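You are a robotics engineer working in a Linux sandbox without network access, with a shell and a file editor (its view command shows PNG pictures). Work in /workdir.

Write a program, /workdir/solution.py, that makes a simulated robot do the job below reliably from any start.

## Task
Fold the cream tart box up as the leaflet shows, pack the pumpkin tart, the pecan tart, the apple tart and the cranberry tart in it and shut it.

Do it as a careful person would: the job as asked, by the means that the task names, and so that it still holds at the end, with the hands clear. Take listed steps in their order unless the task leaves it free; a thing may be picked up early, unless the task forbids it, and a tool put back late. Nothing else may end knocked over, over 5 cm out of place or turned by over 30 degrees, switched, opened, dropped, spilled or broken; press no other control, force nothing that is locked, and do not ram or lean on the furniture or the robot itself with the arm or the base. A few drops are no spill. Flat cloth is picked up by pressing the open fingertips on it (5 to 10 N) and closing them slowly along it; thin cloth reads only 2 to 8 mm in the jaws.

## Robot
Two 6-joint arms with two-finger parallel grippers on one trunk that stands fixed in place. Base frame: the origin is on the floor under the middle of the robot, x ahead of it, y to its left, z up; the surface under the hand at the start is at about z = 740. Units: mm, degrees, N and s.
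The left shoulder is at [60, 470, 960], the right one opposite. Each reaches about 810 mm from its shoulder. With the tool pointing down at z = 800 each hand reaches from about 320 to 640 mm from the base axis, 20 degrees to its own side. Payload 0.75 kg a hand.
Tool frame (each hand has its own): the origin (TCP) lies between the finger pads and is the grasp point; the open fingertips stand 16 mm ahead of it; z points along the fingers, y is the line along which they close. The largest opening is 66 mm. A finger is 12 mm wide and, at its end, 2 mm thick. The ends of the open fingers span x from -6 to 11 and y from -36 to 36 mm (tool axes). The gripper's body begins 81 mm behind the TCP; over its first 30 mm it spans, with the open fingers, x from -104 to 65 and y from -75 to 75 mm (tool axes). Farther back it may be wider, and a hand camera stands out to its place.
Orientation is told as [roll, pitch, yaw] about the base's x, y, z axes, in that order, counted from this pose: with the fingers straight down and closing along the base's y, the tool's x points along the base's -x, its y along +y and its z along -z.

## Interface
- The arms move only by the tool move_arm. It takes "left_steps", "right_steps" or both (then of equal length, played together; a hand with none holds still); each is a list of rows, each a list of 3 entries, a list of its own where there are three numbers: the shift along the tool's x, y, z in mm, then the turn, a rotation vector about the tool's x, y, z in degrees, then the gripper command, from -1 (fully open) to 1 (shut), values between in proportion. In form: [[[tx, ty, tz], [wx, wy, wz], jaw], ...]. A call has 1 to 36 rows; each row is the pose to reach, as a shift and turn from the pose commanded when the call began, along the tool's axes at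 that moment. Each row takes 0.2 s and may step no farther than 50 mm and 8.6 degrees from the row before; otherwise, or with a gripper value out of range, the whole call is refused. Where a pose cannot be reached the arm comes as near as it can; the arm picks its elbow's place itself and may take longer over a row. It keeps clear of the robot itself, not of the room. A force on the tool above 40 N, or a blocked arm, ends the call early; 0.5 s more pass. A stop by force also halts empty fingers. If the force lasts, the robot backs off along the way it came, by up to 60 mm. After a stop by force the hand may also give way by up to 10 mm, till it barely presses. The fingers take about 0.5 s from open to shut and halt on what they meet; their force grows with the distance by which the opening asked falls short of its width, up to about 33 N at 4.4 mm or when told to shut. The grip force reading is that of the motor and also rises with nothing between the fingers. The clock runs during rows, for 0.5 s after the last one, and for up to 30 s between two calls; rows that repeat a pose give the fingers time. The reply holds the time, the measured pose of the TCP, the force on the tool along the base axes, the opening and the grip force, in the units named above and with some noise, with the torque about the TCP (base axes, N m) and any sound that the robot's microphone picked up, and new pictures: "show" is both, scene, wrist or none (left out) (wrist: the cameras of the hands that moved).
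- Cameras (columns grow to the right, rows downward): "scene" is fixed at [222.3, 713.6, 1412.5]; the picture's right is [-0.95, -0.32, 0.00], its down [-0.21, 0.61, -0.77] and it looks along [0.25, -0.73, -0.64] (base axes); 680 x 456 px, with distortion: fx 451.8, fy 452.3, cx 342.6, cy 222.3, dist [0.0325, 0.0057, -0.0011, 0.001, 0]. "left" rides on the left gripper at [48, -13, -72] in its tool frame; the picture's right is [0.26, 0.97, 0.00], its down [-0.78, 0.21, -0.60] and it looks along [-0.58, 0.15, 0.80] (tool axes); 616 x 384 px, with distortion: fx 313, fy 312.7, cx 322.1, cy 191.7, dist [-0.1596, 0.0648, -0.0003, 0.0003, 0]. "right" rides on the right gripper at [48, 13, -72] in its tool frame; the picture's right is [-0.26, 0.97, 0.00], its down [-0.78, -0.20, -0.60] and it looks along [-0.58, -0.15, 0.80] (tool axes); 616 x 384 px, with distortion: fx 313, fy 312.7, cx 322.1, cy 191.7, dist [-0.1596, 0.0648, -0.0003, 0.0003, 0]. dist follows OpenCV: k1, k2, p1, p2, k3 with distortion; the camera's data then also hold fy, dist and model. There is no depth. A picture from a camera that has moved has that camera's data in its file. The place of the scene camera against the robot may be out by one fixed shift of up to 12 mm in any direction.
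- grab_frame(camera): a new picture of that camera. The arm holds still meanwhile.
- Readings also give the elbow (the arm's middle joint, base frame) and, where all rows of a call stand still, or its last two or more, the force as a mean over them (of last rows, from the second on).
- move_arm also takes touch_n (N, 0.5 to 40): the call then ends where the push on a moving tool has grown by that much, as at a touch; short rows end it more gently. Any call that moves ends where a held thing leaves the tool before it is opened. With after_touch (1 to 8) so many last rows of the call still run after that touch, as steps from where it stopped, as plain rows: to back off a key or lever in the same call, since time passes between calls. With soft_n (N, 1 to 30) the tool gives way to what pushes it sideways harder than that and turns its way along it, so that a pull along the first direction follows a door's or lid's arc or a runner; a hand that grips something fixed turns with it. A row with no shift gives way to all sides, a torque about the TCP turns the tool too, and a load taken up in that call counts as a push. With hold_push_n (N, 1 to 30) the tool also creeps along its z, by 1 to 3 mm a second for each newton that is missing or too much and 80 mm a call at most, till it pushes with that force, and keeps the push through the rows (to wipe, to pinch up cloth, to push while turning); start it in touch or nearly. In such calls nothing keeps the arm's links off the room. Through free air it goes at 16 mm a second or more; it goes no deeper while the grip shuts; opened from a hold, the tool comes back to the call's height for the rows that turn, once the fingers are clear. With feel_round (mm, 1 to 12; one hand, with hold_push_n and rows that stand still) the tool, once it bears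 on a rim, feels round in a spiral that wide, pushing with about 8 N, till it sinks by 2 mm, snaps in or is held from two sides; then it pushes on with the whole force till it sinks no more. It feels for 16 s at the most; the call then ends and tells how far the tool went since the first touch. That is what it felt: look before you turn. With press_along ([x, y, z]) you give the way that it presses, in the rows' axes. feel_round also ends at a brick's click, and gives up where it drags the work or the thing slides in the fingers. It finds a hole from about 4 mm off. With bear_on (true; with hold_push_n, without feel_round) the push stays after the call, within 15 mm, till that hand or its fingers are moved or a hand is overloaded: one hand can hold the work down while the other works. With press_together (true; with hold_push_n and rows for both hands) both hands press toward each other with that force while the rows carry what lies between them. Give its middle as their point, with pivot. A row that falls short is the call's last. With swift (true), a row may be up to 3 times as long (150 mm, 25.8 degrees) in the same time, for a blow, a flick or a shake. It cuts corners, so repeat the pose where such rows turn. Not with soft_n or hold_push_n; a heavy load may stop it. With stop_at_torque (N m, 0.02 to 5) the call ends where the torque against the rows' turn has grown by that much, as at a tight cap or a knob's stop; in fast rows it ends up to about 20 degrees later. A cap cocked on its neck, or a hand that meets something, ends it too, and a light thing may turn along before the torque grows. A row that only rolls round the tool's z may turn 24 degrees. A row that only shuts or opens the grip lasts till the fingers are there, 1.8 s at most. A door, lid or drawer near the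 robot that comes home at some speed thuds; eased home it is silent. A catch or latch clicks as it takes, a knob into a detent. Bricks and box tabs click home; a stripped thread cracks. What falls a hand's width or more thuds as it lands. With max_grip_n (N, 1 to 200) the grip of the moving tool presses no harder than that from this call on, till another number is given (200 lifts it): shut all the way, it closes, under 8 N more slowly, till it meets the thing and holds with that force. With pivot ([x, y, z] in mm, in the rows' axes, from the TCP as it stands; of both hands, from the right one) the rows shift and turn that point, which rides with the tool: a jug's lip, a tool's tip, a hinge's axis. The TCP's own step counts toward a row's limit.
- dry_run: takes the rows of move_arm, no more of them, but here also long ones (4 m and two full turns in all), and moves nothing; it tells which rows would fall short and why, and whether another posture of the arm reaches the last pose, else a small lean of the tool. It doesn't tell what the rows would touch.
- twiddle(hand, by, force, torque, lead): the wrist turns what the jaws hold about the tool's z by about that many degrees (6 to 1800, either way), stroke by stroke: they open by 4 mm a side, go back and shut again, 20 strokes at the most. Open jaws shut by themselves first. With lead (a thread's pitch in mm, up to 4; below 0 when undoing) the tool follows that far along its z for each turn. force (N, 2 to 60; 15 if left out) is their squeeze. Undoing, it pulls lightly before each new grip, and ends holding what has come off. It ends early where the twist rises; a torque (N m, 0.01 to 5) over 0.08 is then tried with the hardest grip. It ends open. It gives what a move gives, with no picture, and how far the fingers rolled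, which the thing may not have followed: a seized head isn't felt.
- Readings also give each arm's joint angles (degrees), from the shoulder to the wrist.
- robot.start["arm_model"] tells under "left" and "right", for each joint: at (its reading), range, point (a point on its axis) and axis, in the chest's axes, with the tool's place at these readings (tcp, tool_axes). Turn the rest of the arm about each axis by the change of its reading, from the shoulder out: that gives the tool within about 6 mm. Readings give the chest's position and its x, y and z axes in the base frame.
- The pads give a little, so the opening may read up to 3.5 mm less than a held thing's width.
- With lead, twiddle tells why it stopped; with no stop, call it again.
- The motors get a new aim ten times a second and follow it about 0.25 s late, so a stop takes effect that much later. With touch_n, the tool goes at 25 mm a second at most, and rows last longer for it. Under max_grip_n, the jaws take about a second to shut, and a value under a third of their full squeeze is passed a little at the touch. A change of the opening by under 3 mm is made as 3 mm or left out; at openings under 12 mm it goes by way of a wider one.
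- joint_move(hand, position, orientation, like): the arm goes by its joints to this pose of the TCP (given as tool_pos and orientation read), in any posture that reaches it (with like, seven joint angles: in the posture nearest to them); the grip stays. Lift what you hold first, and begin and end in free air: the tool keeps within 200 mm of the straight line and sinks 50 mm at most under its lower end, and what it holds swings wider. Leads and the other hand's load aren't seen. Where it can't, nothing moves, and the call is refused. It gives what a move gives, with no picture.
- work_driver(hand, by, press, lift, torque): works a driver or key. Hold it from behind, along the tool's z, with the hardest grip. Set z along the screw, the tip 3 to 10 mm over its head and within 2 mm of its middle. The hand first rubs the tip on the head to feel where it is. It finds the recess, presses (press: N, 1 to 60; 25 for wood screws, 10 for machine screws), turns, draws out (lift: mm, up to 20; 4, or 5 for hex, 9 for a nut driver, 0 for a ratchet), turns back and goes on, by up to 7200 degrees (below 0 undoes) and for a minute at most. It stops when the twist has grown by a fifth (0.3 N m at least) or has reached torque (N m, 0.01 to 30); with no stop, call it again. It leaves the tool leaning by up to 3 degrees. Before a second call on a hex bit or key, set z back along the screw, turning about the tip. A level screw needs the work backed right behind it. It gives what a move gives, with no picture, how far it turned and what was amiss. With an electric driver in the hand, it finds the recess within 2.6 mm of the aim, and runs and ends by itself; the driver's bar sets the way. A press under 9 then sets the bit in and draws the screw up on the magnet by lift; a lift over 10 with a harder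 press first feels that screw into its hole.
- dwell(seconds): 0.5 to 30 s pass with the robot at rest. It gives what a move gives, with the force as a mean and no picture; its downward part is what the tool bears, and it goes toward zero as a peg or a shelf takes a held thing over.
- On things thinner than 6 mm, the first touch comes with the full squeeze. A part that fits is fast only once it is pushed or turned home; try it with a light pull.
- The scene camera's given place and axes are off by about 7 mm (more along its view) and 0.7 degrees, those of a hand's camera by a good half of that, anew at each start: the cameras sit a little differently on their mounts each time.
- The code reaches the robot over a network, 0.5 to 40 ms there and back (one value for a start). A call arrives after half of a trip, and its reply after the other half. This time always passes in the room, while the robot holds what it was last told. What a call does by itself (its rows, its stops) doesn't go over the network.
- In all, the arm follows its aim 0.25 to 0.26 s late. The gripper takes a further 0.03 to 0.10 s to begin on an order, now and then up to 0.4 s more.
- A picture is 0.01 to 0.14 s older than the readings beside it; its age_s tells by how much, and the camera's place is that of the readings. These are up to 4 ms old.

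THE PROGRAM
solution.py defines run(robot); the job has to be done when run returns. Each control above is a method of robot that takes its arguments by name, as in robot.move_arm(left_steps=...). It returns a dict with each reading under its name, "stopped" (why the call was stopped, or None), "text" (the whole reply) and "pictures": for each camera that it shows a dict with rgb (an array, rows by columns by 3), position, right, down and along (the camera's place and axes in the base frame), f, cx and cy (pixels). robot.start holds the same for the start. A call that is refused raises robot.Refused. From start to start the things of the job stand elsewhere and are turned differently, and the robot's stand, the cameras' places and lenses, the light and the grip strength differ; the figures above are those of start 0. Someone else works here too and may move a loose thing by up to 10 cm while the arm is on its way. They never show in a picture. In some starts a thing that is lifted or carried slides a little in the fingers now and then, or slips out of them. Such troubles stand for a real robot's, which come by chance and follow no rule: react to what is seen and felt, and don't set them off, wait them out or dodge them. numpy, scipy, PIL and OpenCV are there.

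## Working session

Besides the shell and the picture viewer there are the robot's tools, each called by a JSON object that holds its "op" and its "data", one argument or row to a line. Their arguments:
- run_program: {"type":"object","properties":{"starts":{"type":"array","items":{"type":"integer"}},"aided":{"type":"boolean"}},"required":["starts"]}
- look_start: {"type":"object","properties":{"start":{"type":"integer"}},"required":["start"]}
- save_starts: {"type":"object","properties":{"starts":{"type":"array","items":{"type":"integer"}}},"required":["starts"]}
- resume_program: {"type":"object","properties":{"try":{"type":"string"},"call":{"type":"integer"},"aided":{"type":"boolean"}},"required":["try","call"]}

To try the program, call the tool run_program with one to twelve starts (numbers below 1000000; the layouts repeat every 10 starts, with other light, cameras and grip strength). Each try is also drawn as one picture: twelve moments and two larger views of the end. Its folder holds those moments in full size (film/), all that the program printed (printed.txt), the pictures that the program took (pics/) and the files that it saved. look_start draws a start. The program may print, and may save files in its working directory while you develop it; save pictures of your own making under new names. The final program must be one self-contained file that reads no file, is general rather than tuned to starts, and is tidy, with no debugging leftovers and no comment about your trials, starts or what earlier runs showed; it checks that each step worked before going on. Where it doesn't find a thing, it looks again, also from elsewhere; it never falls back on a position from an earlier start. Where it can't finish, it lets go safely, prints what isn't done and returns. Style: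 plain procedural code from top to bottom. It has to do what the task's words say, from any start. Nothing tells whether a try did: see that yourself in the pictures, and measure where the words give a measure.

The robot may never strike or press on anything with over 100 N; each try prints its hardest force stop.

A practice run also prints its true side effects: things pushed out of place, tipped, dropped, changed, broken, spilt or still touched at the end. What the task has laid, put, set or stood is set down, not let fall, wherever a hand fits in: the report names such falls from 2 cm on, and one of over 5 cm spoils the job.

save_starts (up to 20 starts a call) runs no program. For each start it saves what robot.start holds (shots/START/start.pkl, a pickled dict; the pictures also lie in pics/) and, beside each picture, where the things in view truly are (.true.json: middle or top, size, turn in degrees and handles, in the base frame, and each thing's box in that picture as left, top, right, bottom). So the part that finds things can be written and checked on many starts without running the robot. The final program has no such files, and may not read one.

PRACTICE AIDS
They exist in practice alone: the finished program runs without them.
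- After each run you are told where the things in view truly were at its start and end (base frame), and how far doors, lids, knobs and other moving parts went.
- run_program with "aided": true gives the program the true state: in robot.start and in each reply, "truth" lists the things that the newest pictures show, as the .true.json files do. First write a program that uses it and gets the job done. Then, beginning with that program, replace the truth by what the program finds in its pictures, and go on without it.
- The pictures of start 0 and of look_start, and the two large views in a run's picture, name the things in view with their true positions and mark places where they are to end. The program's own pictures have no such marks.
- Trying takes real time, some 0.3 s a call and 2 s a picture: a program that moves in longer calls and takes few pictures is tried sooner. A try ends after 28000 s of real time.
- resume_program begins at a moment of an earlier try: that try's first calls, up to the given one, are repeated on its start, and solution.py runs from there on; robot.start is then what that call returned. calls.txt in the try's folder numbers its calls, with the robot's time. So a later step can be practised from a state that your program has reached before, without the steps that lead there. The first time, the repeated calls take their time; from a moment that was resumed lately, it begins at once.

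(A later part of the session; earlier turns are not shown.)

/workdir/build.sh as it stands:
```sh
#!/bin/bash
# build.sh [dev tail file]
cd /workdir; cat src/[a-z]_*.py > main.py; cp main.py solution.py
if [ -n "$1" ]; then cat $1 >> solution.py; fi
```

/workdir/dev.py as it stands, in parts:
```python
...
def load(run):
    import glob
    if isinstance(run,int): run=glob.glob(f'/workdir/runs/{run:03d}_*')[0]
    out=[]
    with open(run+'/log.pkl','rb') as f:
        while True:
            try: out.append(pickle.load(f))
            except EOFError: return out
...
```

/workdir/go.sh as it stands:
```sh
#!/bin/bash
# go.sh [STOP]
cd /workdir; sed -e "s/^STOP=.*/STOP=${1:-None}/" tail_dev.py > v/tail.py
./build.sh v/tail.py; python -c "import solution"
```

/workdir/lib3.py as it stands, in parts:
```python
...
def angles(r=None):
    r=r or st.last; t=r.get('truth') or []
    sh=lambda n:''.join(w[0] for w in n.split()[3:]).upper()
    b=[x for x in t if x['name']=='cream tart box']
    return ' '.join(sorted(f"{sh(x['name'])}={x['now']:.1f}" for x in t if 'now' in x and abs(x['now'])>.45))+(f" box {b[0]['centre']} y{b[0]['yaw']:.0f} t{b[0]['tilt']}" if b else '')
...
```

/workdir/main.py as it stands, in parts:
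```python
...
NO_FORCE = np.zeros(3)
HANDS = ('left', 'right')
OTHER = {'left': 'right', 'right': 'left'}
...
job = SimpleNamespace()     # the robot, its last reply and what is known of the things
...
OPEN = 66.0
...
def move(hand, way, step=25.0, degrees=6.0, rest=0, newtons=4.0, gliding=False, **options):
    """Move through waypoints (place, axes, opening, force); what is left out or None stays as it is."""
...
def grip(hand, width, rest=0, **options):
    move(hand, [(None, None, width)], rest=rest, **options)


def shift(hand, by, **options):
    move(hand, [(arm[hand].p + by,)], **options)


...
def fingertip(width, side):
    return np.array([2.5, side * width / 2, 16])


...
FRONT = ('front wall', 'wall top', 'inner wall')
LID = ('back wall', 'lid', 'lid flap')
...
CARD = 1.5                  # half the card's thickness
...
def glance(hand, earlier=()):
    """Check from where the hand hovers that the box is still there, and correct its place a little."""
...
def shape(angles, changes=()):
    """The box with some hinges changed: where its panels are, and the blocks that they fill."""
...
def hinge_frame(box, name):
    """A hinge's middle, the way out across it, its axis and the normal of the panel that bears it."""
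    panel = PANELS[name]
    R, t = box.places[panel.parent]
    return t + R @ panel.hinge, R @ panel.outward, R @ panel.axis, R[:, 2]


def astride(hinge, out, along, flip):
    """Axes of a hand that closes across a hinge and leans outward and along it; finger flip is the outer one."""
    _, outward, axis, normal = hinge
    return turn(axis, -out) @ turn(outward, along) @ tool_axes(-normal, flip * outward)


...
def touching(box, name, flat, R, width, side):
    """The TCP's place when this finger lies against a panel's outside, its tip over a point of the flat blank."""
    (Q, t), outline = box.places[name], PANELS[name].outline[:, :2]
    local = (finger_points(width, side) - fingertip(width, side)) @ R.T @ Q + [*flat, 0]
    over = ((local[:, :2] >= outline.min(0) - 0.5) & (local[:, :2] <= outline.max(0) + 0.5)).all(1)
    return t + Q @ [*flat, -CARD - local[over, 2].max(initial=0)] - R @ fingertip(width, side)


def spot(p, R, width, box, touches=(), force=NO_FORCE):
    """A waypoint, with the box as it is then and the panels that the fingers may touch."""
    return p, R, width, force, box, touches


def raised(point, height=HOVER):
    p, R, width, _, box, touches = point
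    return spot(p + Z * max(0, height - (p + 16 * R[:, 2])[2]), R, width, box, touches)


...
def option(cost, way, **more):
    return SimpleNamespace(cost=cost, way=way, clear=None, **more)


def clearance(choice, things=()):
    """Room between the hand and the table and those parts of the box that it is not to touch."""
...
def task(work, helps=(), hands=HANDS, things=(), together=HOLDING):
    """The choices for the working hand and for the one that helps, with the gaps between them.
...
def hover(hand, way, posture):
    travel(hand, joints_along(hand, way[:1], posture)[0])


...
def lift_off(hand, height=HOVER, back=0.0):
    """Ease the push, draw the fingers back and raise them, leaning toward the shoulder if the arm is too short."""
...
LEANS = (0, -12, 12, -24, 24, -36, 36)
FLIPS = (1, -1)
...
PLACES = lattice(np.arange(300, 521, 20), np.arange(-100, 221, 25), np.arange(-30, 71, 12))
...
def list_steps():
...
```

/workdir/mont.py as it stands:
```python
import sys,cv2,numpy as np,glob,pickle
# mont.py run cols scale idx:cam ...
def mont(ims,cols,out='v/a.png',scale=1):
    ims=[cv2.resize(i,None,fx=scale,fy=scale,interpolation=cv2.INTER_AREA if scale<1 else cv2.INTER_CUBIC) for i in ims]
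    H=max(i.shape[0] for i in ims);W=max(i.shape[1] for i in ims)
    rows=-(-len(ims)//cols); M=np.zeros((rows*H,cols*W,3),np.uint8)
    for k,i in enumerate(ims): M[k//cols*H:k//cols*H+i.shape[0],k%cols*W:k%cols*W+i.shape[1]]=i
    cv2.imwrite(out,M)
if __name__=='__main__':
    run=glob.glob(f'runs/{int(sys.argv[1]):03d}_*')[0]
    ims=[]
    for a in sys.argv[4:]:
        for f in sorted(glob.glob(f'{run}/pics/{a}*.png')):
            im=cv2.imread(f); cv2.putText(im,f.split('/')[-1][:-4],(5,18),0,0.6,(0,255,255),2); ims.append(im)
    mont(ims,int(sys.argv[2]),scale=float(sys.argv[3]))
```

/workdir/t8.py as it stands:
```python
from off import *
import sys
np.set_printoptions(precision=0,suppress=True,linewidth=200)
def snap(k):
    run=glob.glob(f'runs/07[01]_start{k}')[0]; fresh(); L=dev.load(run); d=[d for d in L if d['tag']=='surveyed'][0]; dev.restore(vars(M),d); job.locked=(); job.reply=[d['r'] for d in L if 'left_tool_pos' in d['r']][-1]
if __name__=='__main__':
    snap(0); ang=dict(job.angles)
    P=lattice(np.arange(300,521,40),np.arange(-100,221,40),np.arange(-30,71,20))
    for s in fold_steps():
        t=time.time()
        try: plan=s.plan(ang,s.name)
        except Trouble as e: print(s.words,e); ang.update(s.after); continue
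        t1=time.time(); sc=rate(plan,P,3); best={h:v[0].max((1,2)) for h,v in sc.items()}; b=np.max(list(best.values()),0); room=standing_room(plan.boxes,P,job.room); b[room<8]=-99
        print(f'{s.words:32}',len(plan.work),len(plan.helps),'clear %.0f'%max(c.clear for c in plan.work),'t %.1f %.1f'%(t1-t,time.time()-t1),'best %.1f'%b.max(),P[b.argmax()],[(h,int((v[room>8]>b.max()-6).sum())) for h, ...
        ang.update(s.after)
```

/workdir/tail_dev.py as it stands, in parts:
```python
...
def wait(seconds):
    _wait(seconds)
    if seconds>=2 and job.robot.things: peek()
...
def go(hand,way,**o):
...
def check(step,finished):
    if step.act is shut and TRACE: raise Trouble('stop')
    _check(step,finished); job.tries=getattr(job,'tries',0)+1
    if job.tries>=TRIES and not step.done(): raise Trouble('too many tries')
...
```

```bash
cd /workdir && sed -n '/^20 shut/,$p' runs/080_start2/out.txt | cut -c1-200
```

```text
20 shut the lid n 837 t 1380
   hand right cost 2.0 clear 18 posture 0 n 837
      r tips [-115   99] [-115   99] want [-115  100] [-115  100] F [-2  1] [1 0] box [-0. -2.  0.] BW 12 L 21 LF 61 LLW 86 RLW 84 LBE 89 RBE 90 850
      r tips [-100   40] [-100   40] want [-100   40] [-100   40] F [-1  2] [0 0] box [-0. -2.  0.] BW 12 L 21 LF 61 LLW 86 RLW 84 LBE 89 RBE 90 853
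      r tips [-85  39] [-85  39] want [-85  40] [-85  40] F [-2  2] [0 0] box [-0. -2.  0.] BW 12 L 21 LF 61 LLW 86 RLW 84 LBE 89 RBE 90 856
      l tips [304  83] [304  83] want [303  84] [303  84] F [-1  0] [-2  0] box [-0. -2.  0.] BW 12 L 21 LF 61 LLW 86 RLW 84 LBE 89 RBE 90 859
      l tips [255  60] [255  60] want [254  59] [254  59] F [ 2 -3] [-3  1] box [-0. -2.  0.] BW 12 L 21 LF 61 LLW 86 RLW 84 LBE 89 RBE 90 862
      l tips [204 137] [204 137] want [201 136] [201 136] F [ 1 -2] [-3  2] box [-0. -2.  0.] BW 24 L 34 LF 61 LLW 86 RLW 84 LBE 89 RBE 90 865
      l tips [149 171] [149 171] want [148 169] [148 169] F [ 2 -2] [-2  1] box [ 0. -1.  0.] BW 37 L 43 LF 61 LLW 86 RLW 84 LBE 89 RBE 90 868
      l tips [ 96 164] [ 96 164] want [ 94 161] [ 94 161] F [0 0] [-2  2] box [ 0. -1.  0.] BW 48 L 52 LF 61 LLW 86 RLW 84 LBE 89 RBE 90 871
      l tips [ 66 130] [ 66 130] want [ 64 130] [ 64 130] F [0 3] [-2  2] box [ 0. -1.  0.] BW 57 L 61 LF 61 LLW 86 RLW 84 LBE 89 RBE 90 874
      l tips [ 71 119] [ 71 119] want [ 57 106] [ 57 106] F [ 6 10] [-5  2] box [ 1. -2.  0.] BW 57 L 61 LF 61 LLW 86 RLW 83 LBE 89 RBE 90 877
      l tips [ 73 114] [ 73 114] want [ 47 101] [ 47 101] F [ 8 14] [-4  2] box [ 2. -2. -1.] BW 58 L 61 LF 61 LLW 86 RLW 83 LBE 89 RBE 90 880
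      l tips [ 73 112] [ 73 112] want [38 96] [38 96] F [10 16] [-5  3] box [ 6. -2. -2.] BW 58 L 61 LF 62 LLW 86 RLW 83 LBE 89 RBE 90 883
      l tips [ 74 111] [ 74 111] want [27 92] [27 92] F [13 19] [-6  3] box [ 9. -3. -4.] BW 59 L 60 LF 62 LLW 86 RLW 83 LBE 89 RBE 90 886
      l tips [ 74 111] [ 74 111] want [17 90] [17 90] F [13 17] [-6  3] box [12. -4. -5.] BW 60 L 60 LF 62 LLW 86 RLW 82 LBE 89 RBE 90 889
      l tips [ 73 111] [ 73 111] want [ 8 88] [ 8 88] F [15 20] [-8  3] box [15. -3. -7.] BW 60 L 59 LF 62 LLW 86 RLW 82 LBE 89 RBE 90 892
      r tips [-85  39] [-85  39] want [-120   40] [-120   40] F [ 1 -4] [ 7 13] box [ 10. -36.  -5.] BW 62 L 58 LF 62 LLW 86 RLW 82 LBE 89 RBE 90 895
      r tips [-85 109] [-85 109] want [-120  110] [-120  110] F [ 0 -2] [ 6 14] box [ 10. -36.  -5.] BW 62 L 58 LF 62 LLW 86 RLW 82 LBE 89 RBE 90 898
      r tips [ 65 127] [125 133] want [-79 127] [-18 133] F [-4  0] [0 0] box [  -0. -144.    0.] BW 35 L 33 LF 75 LLW 86 RLW 81 LBE 88 RBE 89 901
      r tips [55 98] [109 103] want [-89  98] [-35 103] F [1 1] [1 1] box [  -0. -144.    0.] BW 34 L 34 LF 89 LLW 86 RLW 81 LBE 88 RBE 89 904
      l tips [173 101] [173 101] want [ 28 100] [ 28 100] F [-1 -3] [0 2] box [  -0. -144.    0.] BW 27 L 35 LF 77 LLW 86 RLW 81 LBE 88 RBE 89 907
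      l tips [250  82] [250  82] want [105  82] [105  82] F [0 2] [0 2] box [  -0. -144.    0.] BW 16 L 32 LF 77 LLW 86 RLW 81 LBE 88 RBE 89 910
      l tips [241  36] [241  36] want [97 37] [97 37] F [0 2] [1 1] box [  -0. -144.    0.] BW 16 L 32 LF 77 LLW 86 RLW 81 LBE 88 RBE 89 913
      l tips [228  36] [228  36] want [85 37] [85 37] F [0 2] [1 1] box [  -0. -144.    0.] BW 16 L 32 LF 77 LLW 86 RLW 81 LBE 88 RBE 89 916
      r tips [61 91] [108 103] want [-82  91] [-35 103] F [ 4 -2] [0 0] box [  -0. -144.    0.] BW 16 L 32 LF 77 LLW 86 RLW 81 LBE 88 RBE 89 919
      r tips [73 80] [109 102] want [-71  79] [-36 101] F [ 6 -2] [0 2] box [  -0. -144.    0.] BW 16 L 32 LF 77 LLW 86 RLW 81 LBE 88 RBE 89 922
      r tips [79 74] [109  99] want [-65  74] [-36  99] F [0 2] [0 0] box [  -0. -144.    0.] BW 16 L 32 LF 77 LLW 86 RLW 81 LBE 88 RBE 89 925
      r tips [76 64] [104  87] want [-67  66] [-40  89] F [0 2] [0 1] box [  -0. -144.    0.] BW 16 L 32 LF 77 LLW 86 RLW 81 LBE 88 RBE 89 928
      r tips [74 63] [102  80] want [-69  63] [-42  80] F [-3  2] [0 1] box [  -0. -144.    0.] BW 16 L 32 LF 77 LLW 86 RLW 81 LBE 88 RBE 89 931
      r tips [52 67] [102  80] want [-92  67] [-42  81] F [-2  1] [0 2] box [  -0. -144.    0.] BW 16 L 32 LF 77 LLW 86 RLW 81 LBE 88 RBE 89 934
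      r tips [50 56] [100  69] want [-94  56] [-44  70] F [1 2] [1 1] box [  -0. -144.    0.] BW 16 L 32 LF 77 LLW 86 RLW 81 LBE 88 RBE 89 937
      r tips [50 47] [100  61] want [-95  48] [-44  61] F [1 2] [0 1] box [  -0. -144.    0.] BW 16 L 32 LF 77 LLW 86 RLW 81 LBE 88 RBE 89 940
      hold [ -70.9 -125.7    0.4] WT 90 L 32 LF 77 n 943
      l tips [270  48] [270  48] want [125  47] [125  47] F [ 0 -3] [-1  1] box [  -0. -144.    0.] BW 16 L 32 LF 77 LLW 86 RLW 81 LBE 88 RBE 89 946
GIVING UP stop
calls 957 robot s 1453.5 real s 392 cpu 36 06:32:20
```

```bash
cd /workdir && sed -n '16,50p' runs/077_start2/out.txt | cut -c1-200; grep -h "LLW\|RLW" runs/0[3-6]*/printed.txt | grep -i "rest\|lifted\|stop" | tail -8 | cut -c1-220; ls; python - <<'EOF'
import dev,glob
for d in dev.load(glob.glob('runs/077*')[0]):
    t=d['r'].get('truth')
    if t:
        A={x['name'][15:]:x.get('now') for x in t}
        if d['n']>540: print(d['n'],[A.get(k) for k in ('back wall','lid','lid flap','left lid wing','right lid wing')],end='; ')
EOF
```

```text
   hand left cost 0.0 clear 18 posture 0 n 476
      hold [ 0.  -6.9  0.9] WT 80 IW 99 LF 18 n 494
   look 4 [390.2 -79.9   5.9] err [-0.7  1.1 -0.7] WT 86/80 IW 93/99 LF 11/11 LFE 90/90 RFE 90/90 n 513
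12 fold the back wall n 513 t 865
   hand left cost 0.0 clear 18 posture 0 n 513
      hold [-1.7 -5.7  0.5] BW 90 L 30 LF 19 n 528
   look 2 [387.9 -84.7   6.4] err [-1.   1.3 -0.2] BW 42/41 L 12/12 LF 17/17 n 543
13 fold the left lid wing n 543 t 916
   hand left cost 0.0 clear 6 posture 0 n 543
      hold [ 0.3 -1.8  0.2] LF -38 LLW 156 n 558
   look 2 [385.5 -84.5   3.1] err [ 0.6  0.5 -0.5] LF 2/2 LLW 86/86 n 571
14 fold the right lid wing n 571 t 960
   carry [385.5 -84.5   3.1] [380. -75.   6.] n 571
   look 2 [383.1 -74.4   6.2] err [ 0.2  0.5 -0.4]  n 590
   hand left cost 0.0 clear 6 posture 0 n 590
      hold [ 0.1 -0.9 -0.5] L 7 LF -41 RLW 157 n 604
   look 2 [382.2 -73.2   5.6] err [-0.8  2.7 -1. ] LF -18/-19 RLW 87/84 n 619
15 fold the lid flap n 619 t 1036
   carry [382.2 -73.2   5.6] [380. -25. -30.] n 619
   look 4 [381.1 -25.8 -29.7] err [-0.2  2.1 -0.4] LF -20/-19 RLW 84/84 n 647
   hand left cost 6.0 clear 14 posture 0 n 647
Trying to fold the lid flap: the left arm was stopped: stopped in row 22 (left hand): the force on the tool passed its limit at 45 N (the readings are from after the stop); the commanded pose is now t
   look 2 [369.2 -53.6 -30.3] err [0.1 0.2 0.1] BW 15/14 L 30/30 n 674
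   carry [369.2 -53.6 -30.3] [380. -25. -30.] n 674
   look 2 [380.1 -26.6 -30.1] err [-1.2  1.4 -0.7]  n 694
   hand left cost 6.0 clear 14 posture 0 n 694
      hold [-5.1 -6.5  0.7] WT 90 L 16 LF 135 n 709
   look 4 [376.3 -32.5 -29.8] err [ 0.1  1.4 -0.4] L 22/21 LF 63/61 n 732
16 pack the pumpkin tart n 732 t 1215
Trying to pack the pumpkin tart: the pumpkin tart has moved.
   tarts pumpkin [ 142.3 -200.6] err [-3.  -7.3  0. ] pecan [ 210.5 -255.3] err [-4.  -8.7  0. ] apple [ 203.5 -126.9] err [-2.2 -9.8  0. ] cranberry [ 270.8 -180. ] err [ -2.2 -10.3   0. ] n 745
   look 2 [376.4 -32.3 -29.9] err [ 0.1  1.6 -0.6]  n 753
Trying to pack the pumpkin tart: the pumpkin tart has moved.
   tarts pumpkin [ 142.5 -200.9] err [-3.4 -7.6  0. ] pecan [ 210.7 -254.9] err [-4.2 -8.4  0. ] apple [ 203.6 -126.7] err [-2.4 -9.8  0. ] cranberry [ 271.1 -179.7] err [ -2.4 -10.3   0. ] n 766
   look 4 [377.1 -33.  -29.9] err [ 0.9  1.  -0.5]  n 781
__pycache__
build.sh
c.py
cal.pkl
dev.py
ed.py
fit0.pkl
fit0.py
fit1.pkl
fit1.py
fit2.py
fit3.py
fit4.py
g.py
geo.py
go.sh
kin.py
lib0.py
lib1.py
lib2.py
lib3.py
lib4.py
m.py
main.py
mont.py
o.sh
off.py
pics
q.py
runs
s.sh
shots
solution.py
src
start0
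t1.py
t10.py
t11.py
t12.py
t13.py
t14.py
t15.py
t16.py
t2.py
t20.py
t21.py
t22.py
t3.py
t4.py
t5.py
t6.py
t7.py
t8.py
t9.py
tail_dev.py
tail_survey.py
top.py
v
vis0.py
541 [41.4, 12.5, 17.1, 0.1, None]; 542 [41.4, 12.5, 17.1, 0.1, None]; 543 [41.4, 12.5, 17.1, 0.1, None]; 544 [41.4, 12.5, 17.1, 0.1, None]; 545 [41.4, 12.5, 17.1, 0.1, None]; 546 [41.4, None, 17.1, 0.1, None]; 547 [41.4, None, 17.1, 0.1, None]; 548 [41.4, None, 17.1, 0.1, None]; 549 [41.4, None, 17.1, 0.1, None]; 550 [41.4, None, None, 0.1, None]; 551 [41.4, None, None, 0.1, None]; 552 [41.4, None, None, 0.1, None]; 553 [41.4, None, None, 0.1, None]; 554 [41.4, None, None, 0.1, None]; 555 [41.1, None, None, 0.9, None]; 556 [40.5, 9.2, -37.8, 156.5, None]; 557 [40.3, 9.3, -37.8, 156.5, None]; 558 [40.3, 9.3, None, 156.5, None]; 559 [40.8, None, None, 86.5, None]; 560 [40.2, None, None, 86.4, None]; 561 [40.2, None, None, 86.4, None]; 562 [40.2, None, None, 86.4, None]; 563 [40.2, None, None, 86.4, None]; 564 [40.2, 12.3, None, 86.4, 0.2]; 565 [40.2, 12.3, None, 86.4, 0.2]; 566 [40.2, 12.3, None, 86.4, 0.2]; 567 [40.2, 12.3, None, 86.4, 0.2]; 568 [40.2, 12.3, 2.4, 86.4, 0.2]; 569 [40.2, 12.3, 2.4, 86.4, 0.2]; 570 [40.2, 12.3, 2.4, 86.4, 0.2]; 571 [40.2, 12.3, 2.4, 86.4, 0.2]; 572 [None, 12.3, 2.4, 86.4, 0.2]; 573 [40.2, None, None, 86.4, None]; 574 [40.2, None, None, 86.4, None]; 575 [40.2, None, None, 86.4, None]; 576 [40.2, None, None, 86.4, None]; 577 [40.2, None, None, 86.4, None]; 578 [40.2, None, None, 86.4, None]; 579 [40.1, None, None, 86.4, None]; 580 [40.1, None, None, 86.4, None]; 581 [40.1, None, None, 86.4, None]; 582 [40.0, None, None, 86.4, None]; 583 [40.0, None, None, 86.4, None]; 584 [40.0, 12.2, 2.4, 86.4, 0.2]; 585 [40.0, 12.2, 2.4, 86.4, 0.2]; 586 [40.0, 12.2, 2.4, 86.4, 0.2]; 587 [40.0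, 12.2, 2.4, 86.4, 0.2]; 588 [40.0, 12.2, 2.4, 86.4, None]; 589 [40.0, 12.2, 2.4, 86.4, None]; 590 [40.0, 12.2, 2.4, 86.4, None]; 591 [None, 12.2, 2.4, 86.4, 0.2]; 592 [40.0, None, 2.4, None, 0.2]; 593 [40.0, None, 2.4, None, 0.2]; 594 [40.0, None, 2.4, None, 0.2]; 595 [40.0, None, 2.4, None, 0.2]; 596 [40.0, None, None, None, 0.2]; 597 [40.0, None, None, None, 0.2]; 598 [40.0, None, None, None, 0.2]; 599 [40.0, None, None, None, 0.2]; 600 [40.0, None, None, None, 0.2]; 601 [40.7, None, None, None, -1.0]; 602 [40.4, 7.8, None, None, 156.8]; 603 [41.3, 6.6, None, None, 156.9]; 604 [41.3, 6.6, -41.1, None, 156.9]; 605 [39.1, None, -18.7, None, 83.8]; 606 [39.1, None, -18.7, None, 83.7]; 607 [39.1, None, None, None, 83.7]; 608 [39.1, None, None, None, 83.7]; 609 [39.1, None, -18.7, None, 83.7]; 610 [39.1, 12.6, None, None, None]; 611 [39.1, 12.6, -18.7, None, 83.7]; 612 [39.1, 12.6, -18.7, None, 83.7]; 613 [39.1, 12.6, -18.7, None, 83.7]; 614 [39.1, 12.6, -18.7, 86.4, 83.7]; 615 [None, 12.6, -18.7, 86.4, 83.7]; 616 [39.1, 12.6, -18.7, 86.4, None]; 617 [39.1, 12.6, -18.7, 86.4, None]; 618 [39.1, 12.6, -18.7, 86.4, None]; 619 [39.1, 12.6, None, 86.4, None]; 620 [None, 12.6, -18.7, 86.4, 83.7]; 621 [39.1, None, None, 86.4, None]; 622 [39.1, None, None, 86.4, None]; 623 [39.1, 12.6, None, 86.4, None]; 624 [39.1, 12.6, None, 86.4, None]; 625 [39.1, 12.6, None, 86.4, None]; 626 [39.1, 12.6, None, 86.4, None]; 627 [39.1, 12.5, None, 86.4, None]; 628 [39.1, 12.5, None, 86.4, None]; 629 [39.1, 12.5, None, 86.4, None]; 630 [39.1, 12.5, None, 86.4, None]; 631 [None, 12.5, -18.7, 86.4, 83.7]; 632 [39.1, 12.5, -18.7, 86.4, 83.7]; 633 [39.1, 12.5, -18.7, 86.4, 83.7]; 634 [39.1, 12.5, -18.7, 86.4, 83.7]; 635 [None, 12.5, -18.7, 86.4, 83.7]; 636 [None, None, -18.7, 86.4, 83.7]; 637 [None,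 None, -18.7, 86.4, 83.7]; 638 [None, None, -18.7, 86.4, 83.7]; 639 [None, None, -18.7, 86.4, None]; 640 [None, 12.5, -18.7, 86.4, 83.7]; 641 [39.1, 12.5, -18.7, 86.4, 83.7]; 642 [39.1, 12.5, -18.7, 86.4, 83.7]; 643 [39.1, 12.5, -18.7, 86.4, 83.7]; 644 [None, 12.5, -18.7, 86.4, 83.7]; 645 [39.1, None, -18.7, 86.4, None]; 646 [39.1, None, -18.7, 86.4, None]; 647 [39.1, None, -18.7, 86.4, None]; 648 [None, 12.5, -18.7, 86.4, 83.7]; 649 [39.1, None, -18.7, None, None]; 650 [39.1, None, -18.7, None, None]; 651 [None, None, -18.7, None, None]; 652 [None, None, -18.7, None, None]; 653 [None, 12.5, -18.7, None, 83.7]; 654 [None, 12.5, -18.7, None, 83.7]; 655 [None, 11.9, -18.7, None, 83.7]; 656 [None, 11.9, -18.7, None, 83.7]; 657 [None, 12.1, -18.1, None, 83.7]; 658 [None, 12.1, -18.1, None, 83.7]; 659 [None, 64.9, -17.1, None, 83.7]; 660 [None, 65.0, -17.6, None, 83.7]; 661 [None, 57.9, -17.6, None, 83.7]; 662 [None, 48.9, -17.6, None, 83.7]; 663 [None, 47.3, -17.6, None, 83.7]; 664 [None, 46.5, -17.6, None, 83.7]; 665 [None, 46.0, -17.6, None, 83.7]; 666 [None, 45.6, -17.6, None, 83.7]; 667 [None, 30.3, -17.5, None, 83.7]; 668 [None, 30.3, -17.5, None, 83.7]; 669 [None, 30.3, -17.5, None, 83.7]; 670 [None, 30.3, -17.5, None, 83.7]; 671 [14.3, 30.3, -17.5, 86.4, 83.7]; 672 [14.3, 30.3, -17.5, 86.4, 83.7]; 673 [14.3, 30.3, -17.5, 86.4, 83.7]; 674 [14.3, 30.3, -17.5, 86.4, 83.7]; 675 [14.3, 30.3, None, 86.4, None]; 676 [14.3, 30.3, None, 86.4, None]; 677 [None, 30.3, -17.5, None, 83.7]; 678 [None, 30.3, -17.5, None, 83.7]; 679 [None, 30.3, -17.5, None, 83.7]; 680 [None, 30.3, -17.5, None, 83.7]; 681 [None, 30.3, -17.5, None, 83.7]; 682 [None, 30.3, -17.5, None, 83.7]; 683 [None, 30.2, -17.5, None, 83.7]; 684 [None, 30.2, -17.5, None, 83.7]; 685 [None, 30.2, -17.5, None, 83.7];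 686 [None, 30.2, -17.5, None, 83.7]; 687 [None, 30.2, -17.5, None, 83.7]; 688 [None, 30.2, -17.5, None, 83.7]; 689 [14.2, None, None, None, 83.7]; 690 [None, 30.2, -17.5, 86.4, 83.7]; 691 [14.2, None, None, 86.4, None]; 692 [14.2, None, None, 86.4, None]; 693 [14.2, None, None, 86.4, None]; 694 [14.2, 30.2, None, 86.4, None]; 695 [14.2, 30.2, -17.5, 86.4, 83.7]; 696 [14.2, 30.2, -17.5, 86.4, 83.7]; 697 [14.2, 30.2, -17.5, None, None]; 698 [14.2, 30.2, -17.5, None, None]; 699 [14.2, None, -17.5, None, None]; 700 [14.2, None, -17.5, None, None]; 701 [None, 30.2, -17.5, None, None]; 702 [None, 30.2, -17.5, None, None]; 703 [None, 29.7, -17.5, None, None]; 704 [None, 29.7, -17.5, None, None]; 705 [None, 30.7, -17.8, None, None]; 706 [None, 29.6, -19.7, None, None]; 707 [None, 16.5, 134.3, None, 83.7]; 708 [None, 16.5, 134.6, None, 83.7]; 709 [None, 16.5, 134.6, 86.4, 83.7]; 710 [None, 18.1, 60.8, None, None]; 711 [None, 21.2, 60.9, None, None]; 712 [11.6, None, 60.9, None, None]; 713 [11.6, None, 60.9, None, None]; 714 [None, 21.2, 60.9, None, None]; 715 [11.6, 21.2, 60.9, 86.4, 83.7]; 716 [11.6, 21.2, 60.9, 86.4, 83.7]; 717 [11.6, 21.2, 60.9, 86.4, 83.7]; 718 [11.6, 21.2, 60.9, 86.4, 83.7]; 719 [11.6, 21.2, 60.9, 86.4, 83.7]; 720 [11.6, 21.2, 60.9, 86.4, 83.7]; 721 [11.6, 21.2, None, None, 83.7]; 722 [11.6, 21.2, None, None, 83.7]; 723 [11.6, 21.2, None, None, 83.7]; 724 [11.6, 21.2, None, None, 83.7]; 725 [None, 21.2, 60.9, 86.4, 83.7]; 726 [11.6, 21.2, 60.9, 86.4, 83.7]; 727 [11.6, 21.2, 60.9, 86.4, 83.7]; 728 [11.6, 21.2, 60.9, 86.4, 83.7]; 729 [None, 21.2, 60.9, 86.4, None]; 730 [11.6, None, None, None, None]; 731 [11.6, None, None, None, None]; 732 [11.6, None, None, None, None]; 733 [None, None, 60.9, 86.4, None]; 734 [None, None, 60.9, 86.4, None]; 735 [None, None,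 60.9, 86.4, None]; 736 [None, None, 60.9, 86.4, None]; 737 [None, None, 60.9, 86.4, None]; 738 [None, None, 60.9, 86.4, None]; 739 [None, None, 60.9, 86.4, None]; 740 [None, 21.2, 60.9, 86.4, None]; 741 [None, 21.2, 60.9, 86.4, None]; 742 [None, 21.2, 60.9, 86.4, None]; 743 [None, 21.2, 60.9, 86.4, None]; 744 [None, 21.2, 60.9, 86.4, None]; 745 [None, 21.2, 60.9, 86.4, None]; 746 [None, 21.2, 60.9, 86.4, None]; 747 [11.6, None, None, 86.4, None]; 748 [11.6, None, None, 86.4, None]; 749 [11.6, 21.2, None, 86.4, None]; 750 [None, 21.2, 60.9, 86.4, 83.7]; 751 [11.6, None, 60.9, 86.4, None]; 752 [None, None, 60.9, 86.4, 83.7]; 753 [None, None, 60.9, 86.4, None]; 754 [None, None, 60.9, 86.4, None]; 755 [None, None, 60.9, 86.4, None]; 756 [None, 21.2, 60.9, 86.4, None]; 757 [None, 21.2, 60.9, 86.4, None]; 758 [None, 21.2, 60.9, 86.4, None]; 759 [None, 21.2, 60.9, 86.4, None]; 760 [None, 21.2, 60.9, 86.4, None]; 761 [None, 21.2, 60.9, 86.4, None]; 762 [None, 21.2, 60.9, 86.4, None]; 763 [None, 21.2, 60.9, 86.4, None]; 764 [None, 21.2, 60.9, 86.4, 83.7]; 765 [None, 21.2, 60.9, 86.4, None]; 766 [None, 21.2, 60.9, 86.4, None]; 767 [None, 21.2, 60.9, 86.4, 83.7]; 768 [11.6, 21.2, None, 86.4, None]; 769 [11.6, 21.2, None, 86.4, None]; 770 [11.6, 21.2, None, 86.4, None]; 771 [None, 21.2, 60.9, 86.4, 83.7]; 772 [None, None, 60.9, 86.4, None]; 773 [None, None, 60.9, 86.4, None]; 774 [None, None, 60.9, 86.4, None]; 775 [11.6, None, 60.9, 86.4, None]; 776 [11.6, None, 60.9, 86.4, None]; 777 [11.6, None, 60.9, 86.4, None]; 778 [None, 21.2, 60.9, 86.4, None]; 779 [11.6, 21.2, 60.9, 86.4, None]; 780 [11.6, 21.2, 60.9, 86.4, None]; 781 [11.6, 21.2, 60.9, 86.4, None]; 782 [11.6, 21.2, 60.9, 86.4, None]; 783 [11.6, 21.2, 60.9, 86.4, None]; 784 [11.6, 21.2, 60.9, 86.4, None]; 785 [11.6, 21.2,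 60.9, 86.4, None]; 786 [None, 21.2, 60.9, 86.4, 83.7]; 
```

```bash
cd /workdir && grep -l "left off" runs/*/printed.txt | tail -3; f=$(grep -l "left off" runs/*/printed.txt | tail -1); tail -n 24 $f | cut -c1-200; cat t16.py t20.py
```

```text
from t8 import *
snap(0); steps=list_steps()
for k in map(int,sys.argv[1:]):
    s=steps[k]; t=time.time(); p=s.nominal(); sc=s.scores(); print(s.words,len(p.work),len(p.helps),'clear',max(c.clear for c in p.work),'best',sc.max(),PLACES[sc.argmax()],'n within 6:',(sc>sc.max()-6).sum(),'t %.1f'%(time.time()-t))
    c=min(p.work,key=lambda c:c.cost)
    if k in (9,10):
        for P,R,w,f,box,_ in c.way: print('   ',[(P+R@fingertip(w,s))[1:] for s in (1,-1)],round(w),f[1:])
from off import *
import sys
np.set_printoptions(precision=2,suppress=True,linewidth=200)
def at(run,n):
    fresh(); L=dev.load(glob.glob(f'runs/{run}*')[0]); s=[d for d in L if d['tag']=='surveyed'][0]; dev.restore(vars(M),s)
    d=[d for d in L if d['n']==n and 'job' in d and d['call']!='mark'][0]; dev.restore(vars(M),d)
    return L,views_of([e for e in L if e['n']<=n],lambda e:e['n']==n)[0]
if __name__=='__main__':
    L,v=at(sys.argv[1],int(sys.argv[2])); kind=sys.argv[3]
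    print(job.tarts[kind],centre_tart([v],kind,job.tarts[kind][:2],8))
    c=colours(v); print('table',np.exp(np.log(cv2.GaussianBlur(v.rgb,(0,0),.8)+5)[0,0]-c[0,0]))
    for r in (9,12,15,22,23.5):
        px=project(v,camera_pose(v,state()),job.tarts[kind]+8.5*Z+r*RING); print(r,np.median(pick_pixels(c,px)@HUE,0),px.mean(0),in_sight(v,camera_pose(v,state()),job.tarts[kind]+8.5*Z+r*RING).mean())
```

```bash
cd /workdir && f=$(grep -l "left off" runs/*/out.txt | tail -1); echo $f; tail -n 24 $f | cut -c1-200; cat t8.py | head -30; cat off.py; python - <<'EOF'
import sys; sys.argv=['x']
EOF
```

```text
runs/068_start0/out.txt
334 880s start  | WT=80 IW=99 FW=90 RFE=90 LS=90 RS=90 LF=70 RBE=90 LBE=88 BW=17 RLW=88? L=12? LLW=90? LFE=90? | 417,-43,15 
   plan shut rear left (0, 1) margin 18 
   plan shut front right (0, -1) margin 30 
337 885s stop r tip 2,-84,38 e -0.3,1.0,-1.2 F -3,-1,2 w0 | LF=70 RBE=90 LBE=88 BW=17? RLW=88? L=12? LLW=90? | 417,-43,15 
341 896s lid l tip 4,58,108 e 2.0,0.9,1.1 F -1,4,3 w0 | LF=70 RBE=90 LBE=88? BW=90 RLW=88 L=24 LLW=90 | 417,-43,15 
342 898s lid l tip 5,40,96 e 3.1,1.2,0.4 F -3,4,3 w0 | LF=70? RBE=90 LBE=90 BW=90 RLW=88 L=44 LLW=90 | 418,-44,15 
343 899s lid l tip 6,31,91 e 3.5,2.0,0.0 F -2,5,2 w0 | LF=70 RBE=90 LBE=90? BW=90 RLW=88 L=53 LLW=90 | 418,-45,15 
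344 900s lid l tip 4,2,91 e 2.2,1.8,-0.6 F -2,7,1 w0 | LF=70 RBE=90? LBE=90? BW=90 RLW=88 L=64 LLW=90 | 418,-45,15 
345 902s stop off l tip 5,1,92 e 2.9,0.8,0.2 F -1,6,1 w0 | LF=70 RBE=90? LBE=90? BW=90 RLW=88 L=64 LLW=90 | 418,-45,15 
346 905s above r tip 5,-53,129 e 3.4,-7.3,0.3 F -6,-5,1 w61 | LF=70 RBE=90 LBE=90? BW=90 RLW=88 L=64 LLW=90 | 418,-45,15 
347 906s on r tip 6,-50,113 e 3.6,9.2,13.9 F 0,2,15 w55 | LF=70 RBE=90 LBE=90? BW=90 RLW=88 L=72 LLW=90 | 418,-45,15 
348 910s behind l tip 1,88,37 e -0.8,0.4,-0.1 F -1,3,1 w0 | LF=70 RBE=90 LBE=90 BW=90 RLW=88 L=67 LLW=90? | 418,-45,15 
349 911s flap r tip 2,-55,97 e 0.3,-0.1,0.8 F 5,2,-1 w48 | LF=74 RBE=90 LBE=90 BW=89 RLW=88 L=68 LLW=90? | 418,-45,15 
350 913s flap r tip 4,-54,92 e 2.3,-2.2,1.4 F 2,0,2 w42 | LF=86 RBE=90 LBE=89 BW=86 RLW=88 L=73 LLW=90? | 418,-45,15 
351 914s flap r tip 4,-52,87 e 2.4,-4.0,-0.2 F 1,-2,2 w39 | LF=95 RBE=90 LBE=89 BW=86 RLW=88 L=74 LLW=90? | 418,-45,15 
352 915s flap r tip 5,-55,78 e 2.5,-3.8,1.0 F -1,-1,2 w36 | LF=92 RBE=89 LBE=89 BW=86 RLW=88 L=79 LLW=90? | 418,-45,15 
353 916s flap r tip 4,-55,74 e 2.3,-1.7,2.9 F -1,-0,-3 w32 | LF=92 RBE=89 LBE=89 BW=86 RLW=88 L=81 LLW=90? | 418,-45,15 
355 918s down r tip 2,-65,70 e 0.0,2.4,0.9 F -4,-1,2 w52 | LF=92 RBE=89 LBE=89 BW=87 RLW=88 L=83 LLW=90? | 418,-45,15 
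356 919s down r tip 1,-68,58 e -0.7,1.1,0.5 F 0,0,2 w52 | LF=90 RBE=89 LBE=89 BW=87 RLW=88 L=88 LLW=90? | 418,-45,15 
357 920s down r tip 2,-69,49 e -0.5,0.6,0.1 F 1,1,2 w52 | LF=88 RBE=90 LBE=90 BW=88 RLW=88 L=92 LLW=90? | 418,-45,15 
358 922s press r tip -0,-69,44 e -2.4,0.2,-4.4 F -3,0,1 w52 | LF=86 RBE=90 LBE=90 BW=88 RLW=88 L=94 LLW=90? | 418,-45,15 
360 924s left off r tip -1,-69,44 e -2.7,0.1,-4.5 F -3,-2,2 w52 | LF=86 RBE=90 LBE=90 BW=88 RLW=88 L=94 LLW=90? | 418,-45,15 
362 927s lifted r tip 2,-69,68 e -0.3,0.2,-0.8 F 0,1,-2 w52 | LF=86 RBE=90 LBE=90 BW=88 RLW=88 L=94 LLW=90? | 418,-45,15 
363 937s rest  | WT=80 IW=99 FW=90 RFE=90 LS=90 RS=90 LF=86 RBE=90 LBE=90 BW=88 RLW=88 L=94 LLW=90? LFE=90? | 418,-45,15 
from off import *
import sys
np.set_printoptions(precision=0,suppress=True,linewidth=200)
def snap(k):
    run=glob.glob(f'runs/07[01]_start{k}')[0]; fresh(); L=dev.load(run); d=[d for d in L if d['tag']=='surveyed'][0]; dev.restore(vars(M),d); job.locked=(); job.reply=[d['r'] for d in L if 'left_tool_pos' in d['r']][-1]
if __name__=='__main__':
    snap(0); ang=dict(job.angles)
    P=lattice(np.arange(300,521,40),np.arange(-100,221,40),np.arange(-30,71,20))
    for s in fold_steps():
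        t=time.time()
        try: plan=s.plan(ang,s.name)
        except Trouble as e: print(s.words,e); ang.update(s.after); continue
        t1=time.time(); sc=rate(plan,P,3); best={h:v[0].max((1,2)) for h,v in sc.items()}; b=np.max(list(best.values()),0); room=standing_room(plan.boxes,P,job.room); b[room<8]=-99
        print(f'{s.words:32}',len(plan.work),len(plan.helps),'clear %.0f'%max(c.clear for c in plan.work),'t %.1f %.1f'%(t1-t,time.time()-t1),'best %.1f'%b.max(),P[b.argmax()],[(h,int((v[room>8]>b.max()-6).sum())) for h,v in best.items()],int((b>-40).sum()),int((room>8).sum()))
        ang.update(s.after)
import numpy as np, cv2, dev, glob, pickle, time, copy
import main as M
from main import *
from mont import mont
def fresh():
    job.pose=None; job.angles=dict.fromkeys(PANELS,0.); job.room=[PLATFORM]; job.packed=[]; job.holder=None; job.cache={}; job.locked=(); job.edge=(X,0); job.fixed=[PLATFORM]
    for h in HANDS: arm[h]=SimpleNamespace(offset=np.zeros(6),shift=np.zeros(3),mount=np.zeros(6),width=OPEN)
def views_of(L,pred=lambda d:True):
    out=[]
    for d in L:
        if 'left_tool_pos' in d['r']: job.reply=d['r']
        for c,p in (d['r'].get('pictures') or {}).items():
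            if pred(d): v=make_view(c,p); v.d=d; out.append(v)
    return out
def draw(v,x,without=(),k=1,label=''):
    im=cv2.resize(np.ascontiguousarray(v.rgb[...,::-1]).astype(np.uint8),None,fx=k,fy=k,interpolation=cv2.INTER_CUBIC)
    e=outline_in(v,x,without); o,c=seek_edges(v,e,2)
    for p,cl,cr in zip(e.pixels,c,e.crisp): cv2.circle(im,tuple(np.round(((p+.5)*k-.5)*8).astype(int)),int(8*(1+k/3)),((0,200,0) if cr else (255,128,0)) if cl>.5 else ((0,0,255) if cr else (255,0,255)),-1,cv2.LINE_AA,3)
    cv2.putText(im,f"{v.d['n'] if hasattr(v,'d') else ''} {label}",(5,22),0,.7,(0,255,255),2)
    return im
def truepose(L):
    for d in L:
        for t in d['r'].get('truth') or []:
            if t['name']=='cream tart box': return np.array([*t['centre'][:2],t['yaw']],float)
def truth_of(L):
    T={}
    for d in L:
        for t in d['r'].get('truth') or []: T[t['name']]=t
    return T
```

```bash
cd /workdir && cat > src/h_shut.py <<'EOF'


# ---------------------------------------------------------------- shutting the lid

def on_outside(box, name, y, off=0.0):
    R, t = box.places[name]
    return t + R @ [0, y, -CARD - off]


def over_corner(box, hinge, low, high, along, flip, touches, force=NO_FORCE):
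    """A waypoint with one fingertip on each of two points."""
    R = astride(hinge, np.degrees(np.arctan2((high - low)[2], (low - high) @ hinge[1])), along, flip)
    return spot((low + high) / 2 - R @ fingertip(0, 0), R, min(np.linalg.norm(high - low), OPEN), box, touches, force)


def shut_from_behind(angles, along, flip):
    """The shut fingers push the lid up and slide down it to stand the back wall up; only then can the wings pass the ears.

    One finger stays on the wall while the other one tips the lid over.
    """
    hinge, start, way = hinge_frame(shape(angles), 'back wall'), np.array([angles['back wall'], angles['lid']]), []
    R = astride(hinge, 66, along, flip)
    # hinge angles, the fingertips' distance from the lid's hinge, push
    stages = ((start - [4, 2], 185, 0), (start - [4, 2], 130, 0), ((38, 20), 130, 0), ((60, 26), 130, 0), ((66, 30), 100, 1),
              ((70, 28), 45, 2), ((74, 24), 8, 3), ((83, 0), -12, 3), ((90, 0), -17, 4))
    for k, (bends, reach, push) in enumerate(stages):
        now = shape(angles, zip(LID, np.maximum(bends, start) if k > 1 else bends))
        p = touching(now, 'lid' if reach > 0 else 'back wall', (0, 134 + min(reach, 130)), R, 0, 0)
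        way.append(spot(p + max(0, reach - 130) * now.places['lid'][0][:, 1], R, 0, now, LID, -push * Y))
    for lid, forward, down in ((33, 4, 0), (45, 4, 2), (55, 3, 3), (62, 2, 3), (68, 1, 3)):
        now = shape(angles, zip(LID, (90, max(lid, start[1]))))
        wall, top = on_outside(now, 'back wall', 117), on_outside(now, 'lid', 182)
        way.append(over_corner(now, hinge, wall, top, along, flip, LID, -forward * Y - down * Z))
    p, R, width, *_ = way[-1]
    return way + [spot(p - 45 * R[:, 2], R, width, now, LID)]


def shut_from_the_front(angles, along, flip, lean):
    """The fingers back the front wall; then they take the lid's corner, tuck the flap in and press the lid down."""
    def box(lid, flap):
        return shape(angles, zip(LID, (88, lid, flap)))

    hinge, flap, touches = hinge_frame(shape(angles), 'front wall'), min(angles['lid flap'], 88), FRONT + LID
    R = astride(hinge, 45, along, flip)
    wall = touching(box(62, flap), 'front wall', (0, -119.5), R, 0, 0)
    way = [spot(wall + by, R, 0, box(62, flap), FRONT) for by in ([0, -30, 60], -15 * Y, 0, -35 * Y, [0, -35, 70])]
    # the lid's and the flap's angles, the outer finger's place on the flap, and the fingers' gaps to flap and lid
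    for lid, bend, reach, off, above in ((60, flap, 32, 10, 12), (70, flap, 32, 10, 0), (70, flap, 32, 0, 0), (71, 90, 32, 0, 0),
                                         (72, 103, 32, 0, 0), (77, 100, 28, 0, 0), (81, 95, 20, 0, 0)):
        now = box(lid, bend)
        front, top = on_outside(now, 'lid flap', 286 + reach, off), on_outside(now, 'lid', 262, above)
        way.append(over_corner(now, hinge, front, top, along, flip, touches))
    R = astride(hinge, lean, along, flip)
    for lid in (81, 86, 90):
        way.append(spot(touching(box(lid, 90), 'lid', (0, 262), R, 52, -flip), R, 52, box(lid, 90), touches))
    return way + [raised(way[-1], 120)]


def plan_shut(angles, *_):
    front = [option(abs(along) / 6 + (lean - 15) / 5, shut_from_the_front(angles, along, flip, lean))
             for along, flip, lean in itertools.product(LEANS, FLIPS, (15, 28))]
    rear = [option(abs(along) / 6, shut_from_behind(angles, along, flip)) for along, flip in itertools.product(LEANS, FLIPS)]
    plan = task(front, rear, together=((slice(0, 3), slice(0, -1, 2)), (slice(2, None), slice(-2, None))))
    plan.boxes = [shape(angles), plan.boxes[-1]]
    return plan


def shut(chosen):
    front, rear, near, far = chosen.way, chosen.help, chosen.hand, OTHER[chosen.hand]
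    hover(far, rear, chosen.help_posture)
    job.holder = far
    hover(near, front, chosen.posture)
    glance(near, glance(far))
    for hand in HANDS:
        grip(hand, 0)
    go(near, front[:2], step=20)
    go(near, front[2:3], step=6)
    go(far, rear[:2], step=20)
    go(far, rear[2:9], step=10)
    wait(2)
    go(far, rear[9:-1], step=6, degrees=3, rest=1)
    go(near, front[3:4], step=6)
    go(near, front[4:6], step=15)
    for point in front[6:-1]:
        go(near, [point], step=5, degrees=3)
    move(near, [(None, None, None, -10 * Z)], rest=2)
    wait(3)
    go(far, rear[-1:], step=12)
    move(near, [(None, None, None, NO_FORCE)])
    shift(near, 20 * Z, step=4)
    lift_off(near, 120)
EOF
sed -i "s/    if step.act is shut and TRACE: raise Trouble('stop')/    if step.act is shut and TRACE: job.tries=9/" tail_dev.py; ./go.sh; python t16.py 20; git -C /workdir log --oneline 2>/dev/null | head -3; cat > v/t.py <<'EOF'
from t8 import *
for k in (0,5,6,8):
    snap(k); steps=list_steps(); job.tarts={}
    s=steps[20]; p=s.nominal(); sc=s.scores(); print(k,len(p.work),len(p.helps),[round(c.clear) for c in p.helps],'best',sc.max(),PLACES[sc.argmax()],(sc>sc.max()-6).sum())
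EOF
PYTHONPATH=. python v/t.py
```

```text
shut the lid 28 6 clear 18.0 best 10.478316307067871 [500. -75.  18.] n within 6: 117 t 1.2Traceback (most recent call last):
  File "/workdir/v/t.py", line 1, in <module>
    from t8 import *
  File "/workdir/t8.py", line 1, in <module>
    from off import *
  File "/workdir/off.py", line 1, in <module>
    import numpy as np, cv2, dev, glob, pickle, time, copy
ModuleNotFoundError: No module named 'cv2'
```

```bash
cd /workdir && which -a python; echo $PYTHONPATH; cp v/t.py t30.py; python t30.py; cat >> t30.py <<'EOF'
ang=steps[20].before
for along in (0,12,24):
  for flip in FLIPS:
    w=shut_from_behind(ang,along,flip); print(along,flip,[round(clearance(option(0,[q]))) for q in w])
for P,R,w,f,box,_ in shut_from_behind(ang,0,1): print('   ',[(P+R@fingertip(w,s))[1:] for s in (1,-1)],round(w),f[1:])
EOF
python t30.py | tail -21
```

```text
/bin/python
0 28 6 [3, 3, 1, 0, 0, 1] best 10.478316307067871 [500. -75.  18.] 117
5 28 6 [3, 3, 1, 0, 0, 1] best 10.478316307067871 [360.  25.  -6.] 53
6 28 6 [3, 3, 1, 0, 0, 1] best 10.478316307067871 [380.   0.  -6.] 80
8 28 6 [3, 3, 1, 0, 0, 1] best 10.478316307067871 [400.  50.   6.] 29
0 1 [18, 18, 18, 18, 18, 18, 18, 7, 3, 18, 18, 18, 18, 18, 18]
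0 -1 [18, 18, 18, 18, 18, 18, 18, 7, 3, 18, 18, 18, 18, 18, 18]
12 1 [18, 18, 18, 18, 18, 18, 18, 5, 0, 18, 18, 18, 18, 18, 18]
12 -1 [18, 18, 18, 18, 18, 18, 18, 5, 1, 18, 18, 18, 18, 18, 18]
24 1 [18, 14, 18, 18, 18, 18, 18, 0, -4, 18, 18, 18, 18, 18, 18]
24 -1 [18, 16, 18, 18, 18, 18, 18, 1, -3, 18, 18, 18, 18, 18, 18]
    [array([305.,  82.]), array([305.,  82.])] 0 [0. 0.]
    [array([255.,  59.]), array([255.,  59.])] 0 [0. 0.]
    [array([194., 142.]), array([194., 142.])] 0 [0. 0.]
    [array([119., 176.]), array([119., 176.])] 0 [0. 0.]
    [array([ 95., 149.]), array([ 95., 149.])] 0 [-1. -0.]
    [array([95., 96.]), array([95., 96.])] 0 [-2. -0.]
    [array([97., 60.]), array([97., 60.])] 0 [-3. -0.]
    [array([89., 41.]), array([89., 41.])] 0 [-3. -0.]
    [array([84., 37.]), array([84., 37.])] 0 [-4. -0.]
    [array([83., 37.]), array([57., 95.])] 64 [-4. -0.]
    [array([83., 37.]), array([49., 89.])] 62 [-4. -2.]
    [array([83., 37.]), array([43., 83.])] 61 [-3. -3.]
    [array([83., 37.]), array([40., 78.])] 59 [-2. -3.]
    [array([83., 37.]), array([38., 73.])] 58 [-1. -3.]
    [array([111.,  72.]), array([ 66., 109.])] 58 [0. 0.]
```

```bash
cd /workdir && sed -i 's/((83, 0), -12, 3), ((90, 0), -17, 4))/((83, 0), -7, 3), ((90, 0), -9, 4))/' src/h_shut.py && ./go.sh && python t30.py | head -10
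```

```text
0 28 12 [11, 11, 9, 8, 8, 9, 5, 4, 4, 5, 0, 0] best 14.47831678390503 [500. -75.  18.] 104
5 28 12 [11, 11, 9, 8, 8, 9, 5, 4, 4, 5, 0, 0] best 14.47831678390503 [360.  25.  -6.] 46
6 28 12 [11, 11, 9, 8, 8, 9, 5, 4, 4, 5, 0, 0] best 14.47831678390503 [380.   0.  -6.] 69
8 28 12 [11, 11, 9, 8, 8, 9, 5, 4, 4, 5, 0, 0] best 14.47831678390503 [400.  50.   6.] 29
0 1 [18, 18, 18, 18, 18, 18, 18, 12, 11, 18, 18, 18, 18, 18, 18]
0 -1 [18, 18, 18, 18, 18, 18, 18, 12, 11, 18, 18, 18, 18, 18, 18]
12 1 [18, 18, 18, 18, 18, 18, 18, 10, 8, 18, 18, 18, 18, 18, 18]
12 -1 [18, 18, 18, 18, 18, 18, 18, 10, 9, 18, 18, 18, 18, 18, 18]
24 1 [18, 14, 18, 18, 18, 18, 18, 5, 4, 18, 18, 18, 18, 18, 18]
24 -1 [18, 16, 18, 18, 18, 18, 18, 6, 5, 18, 18, 18, 18, 18, 18]
```

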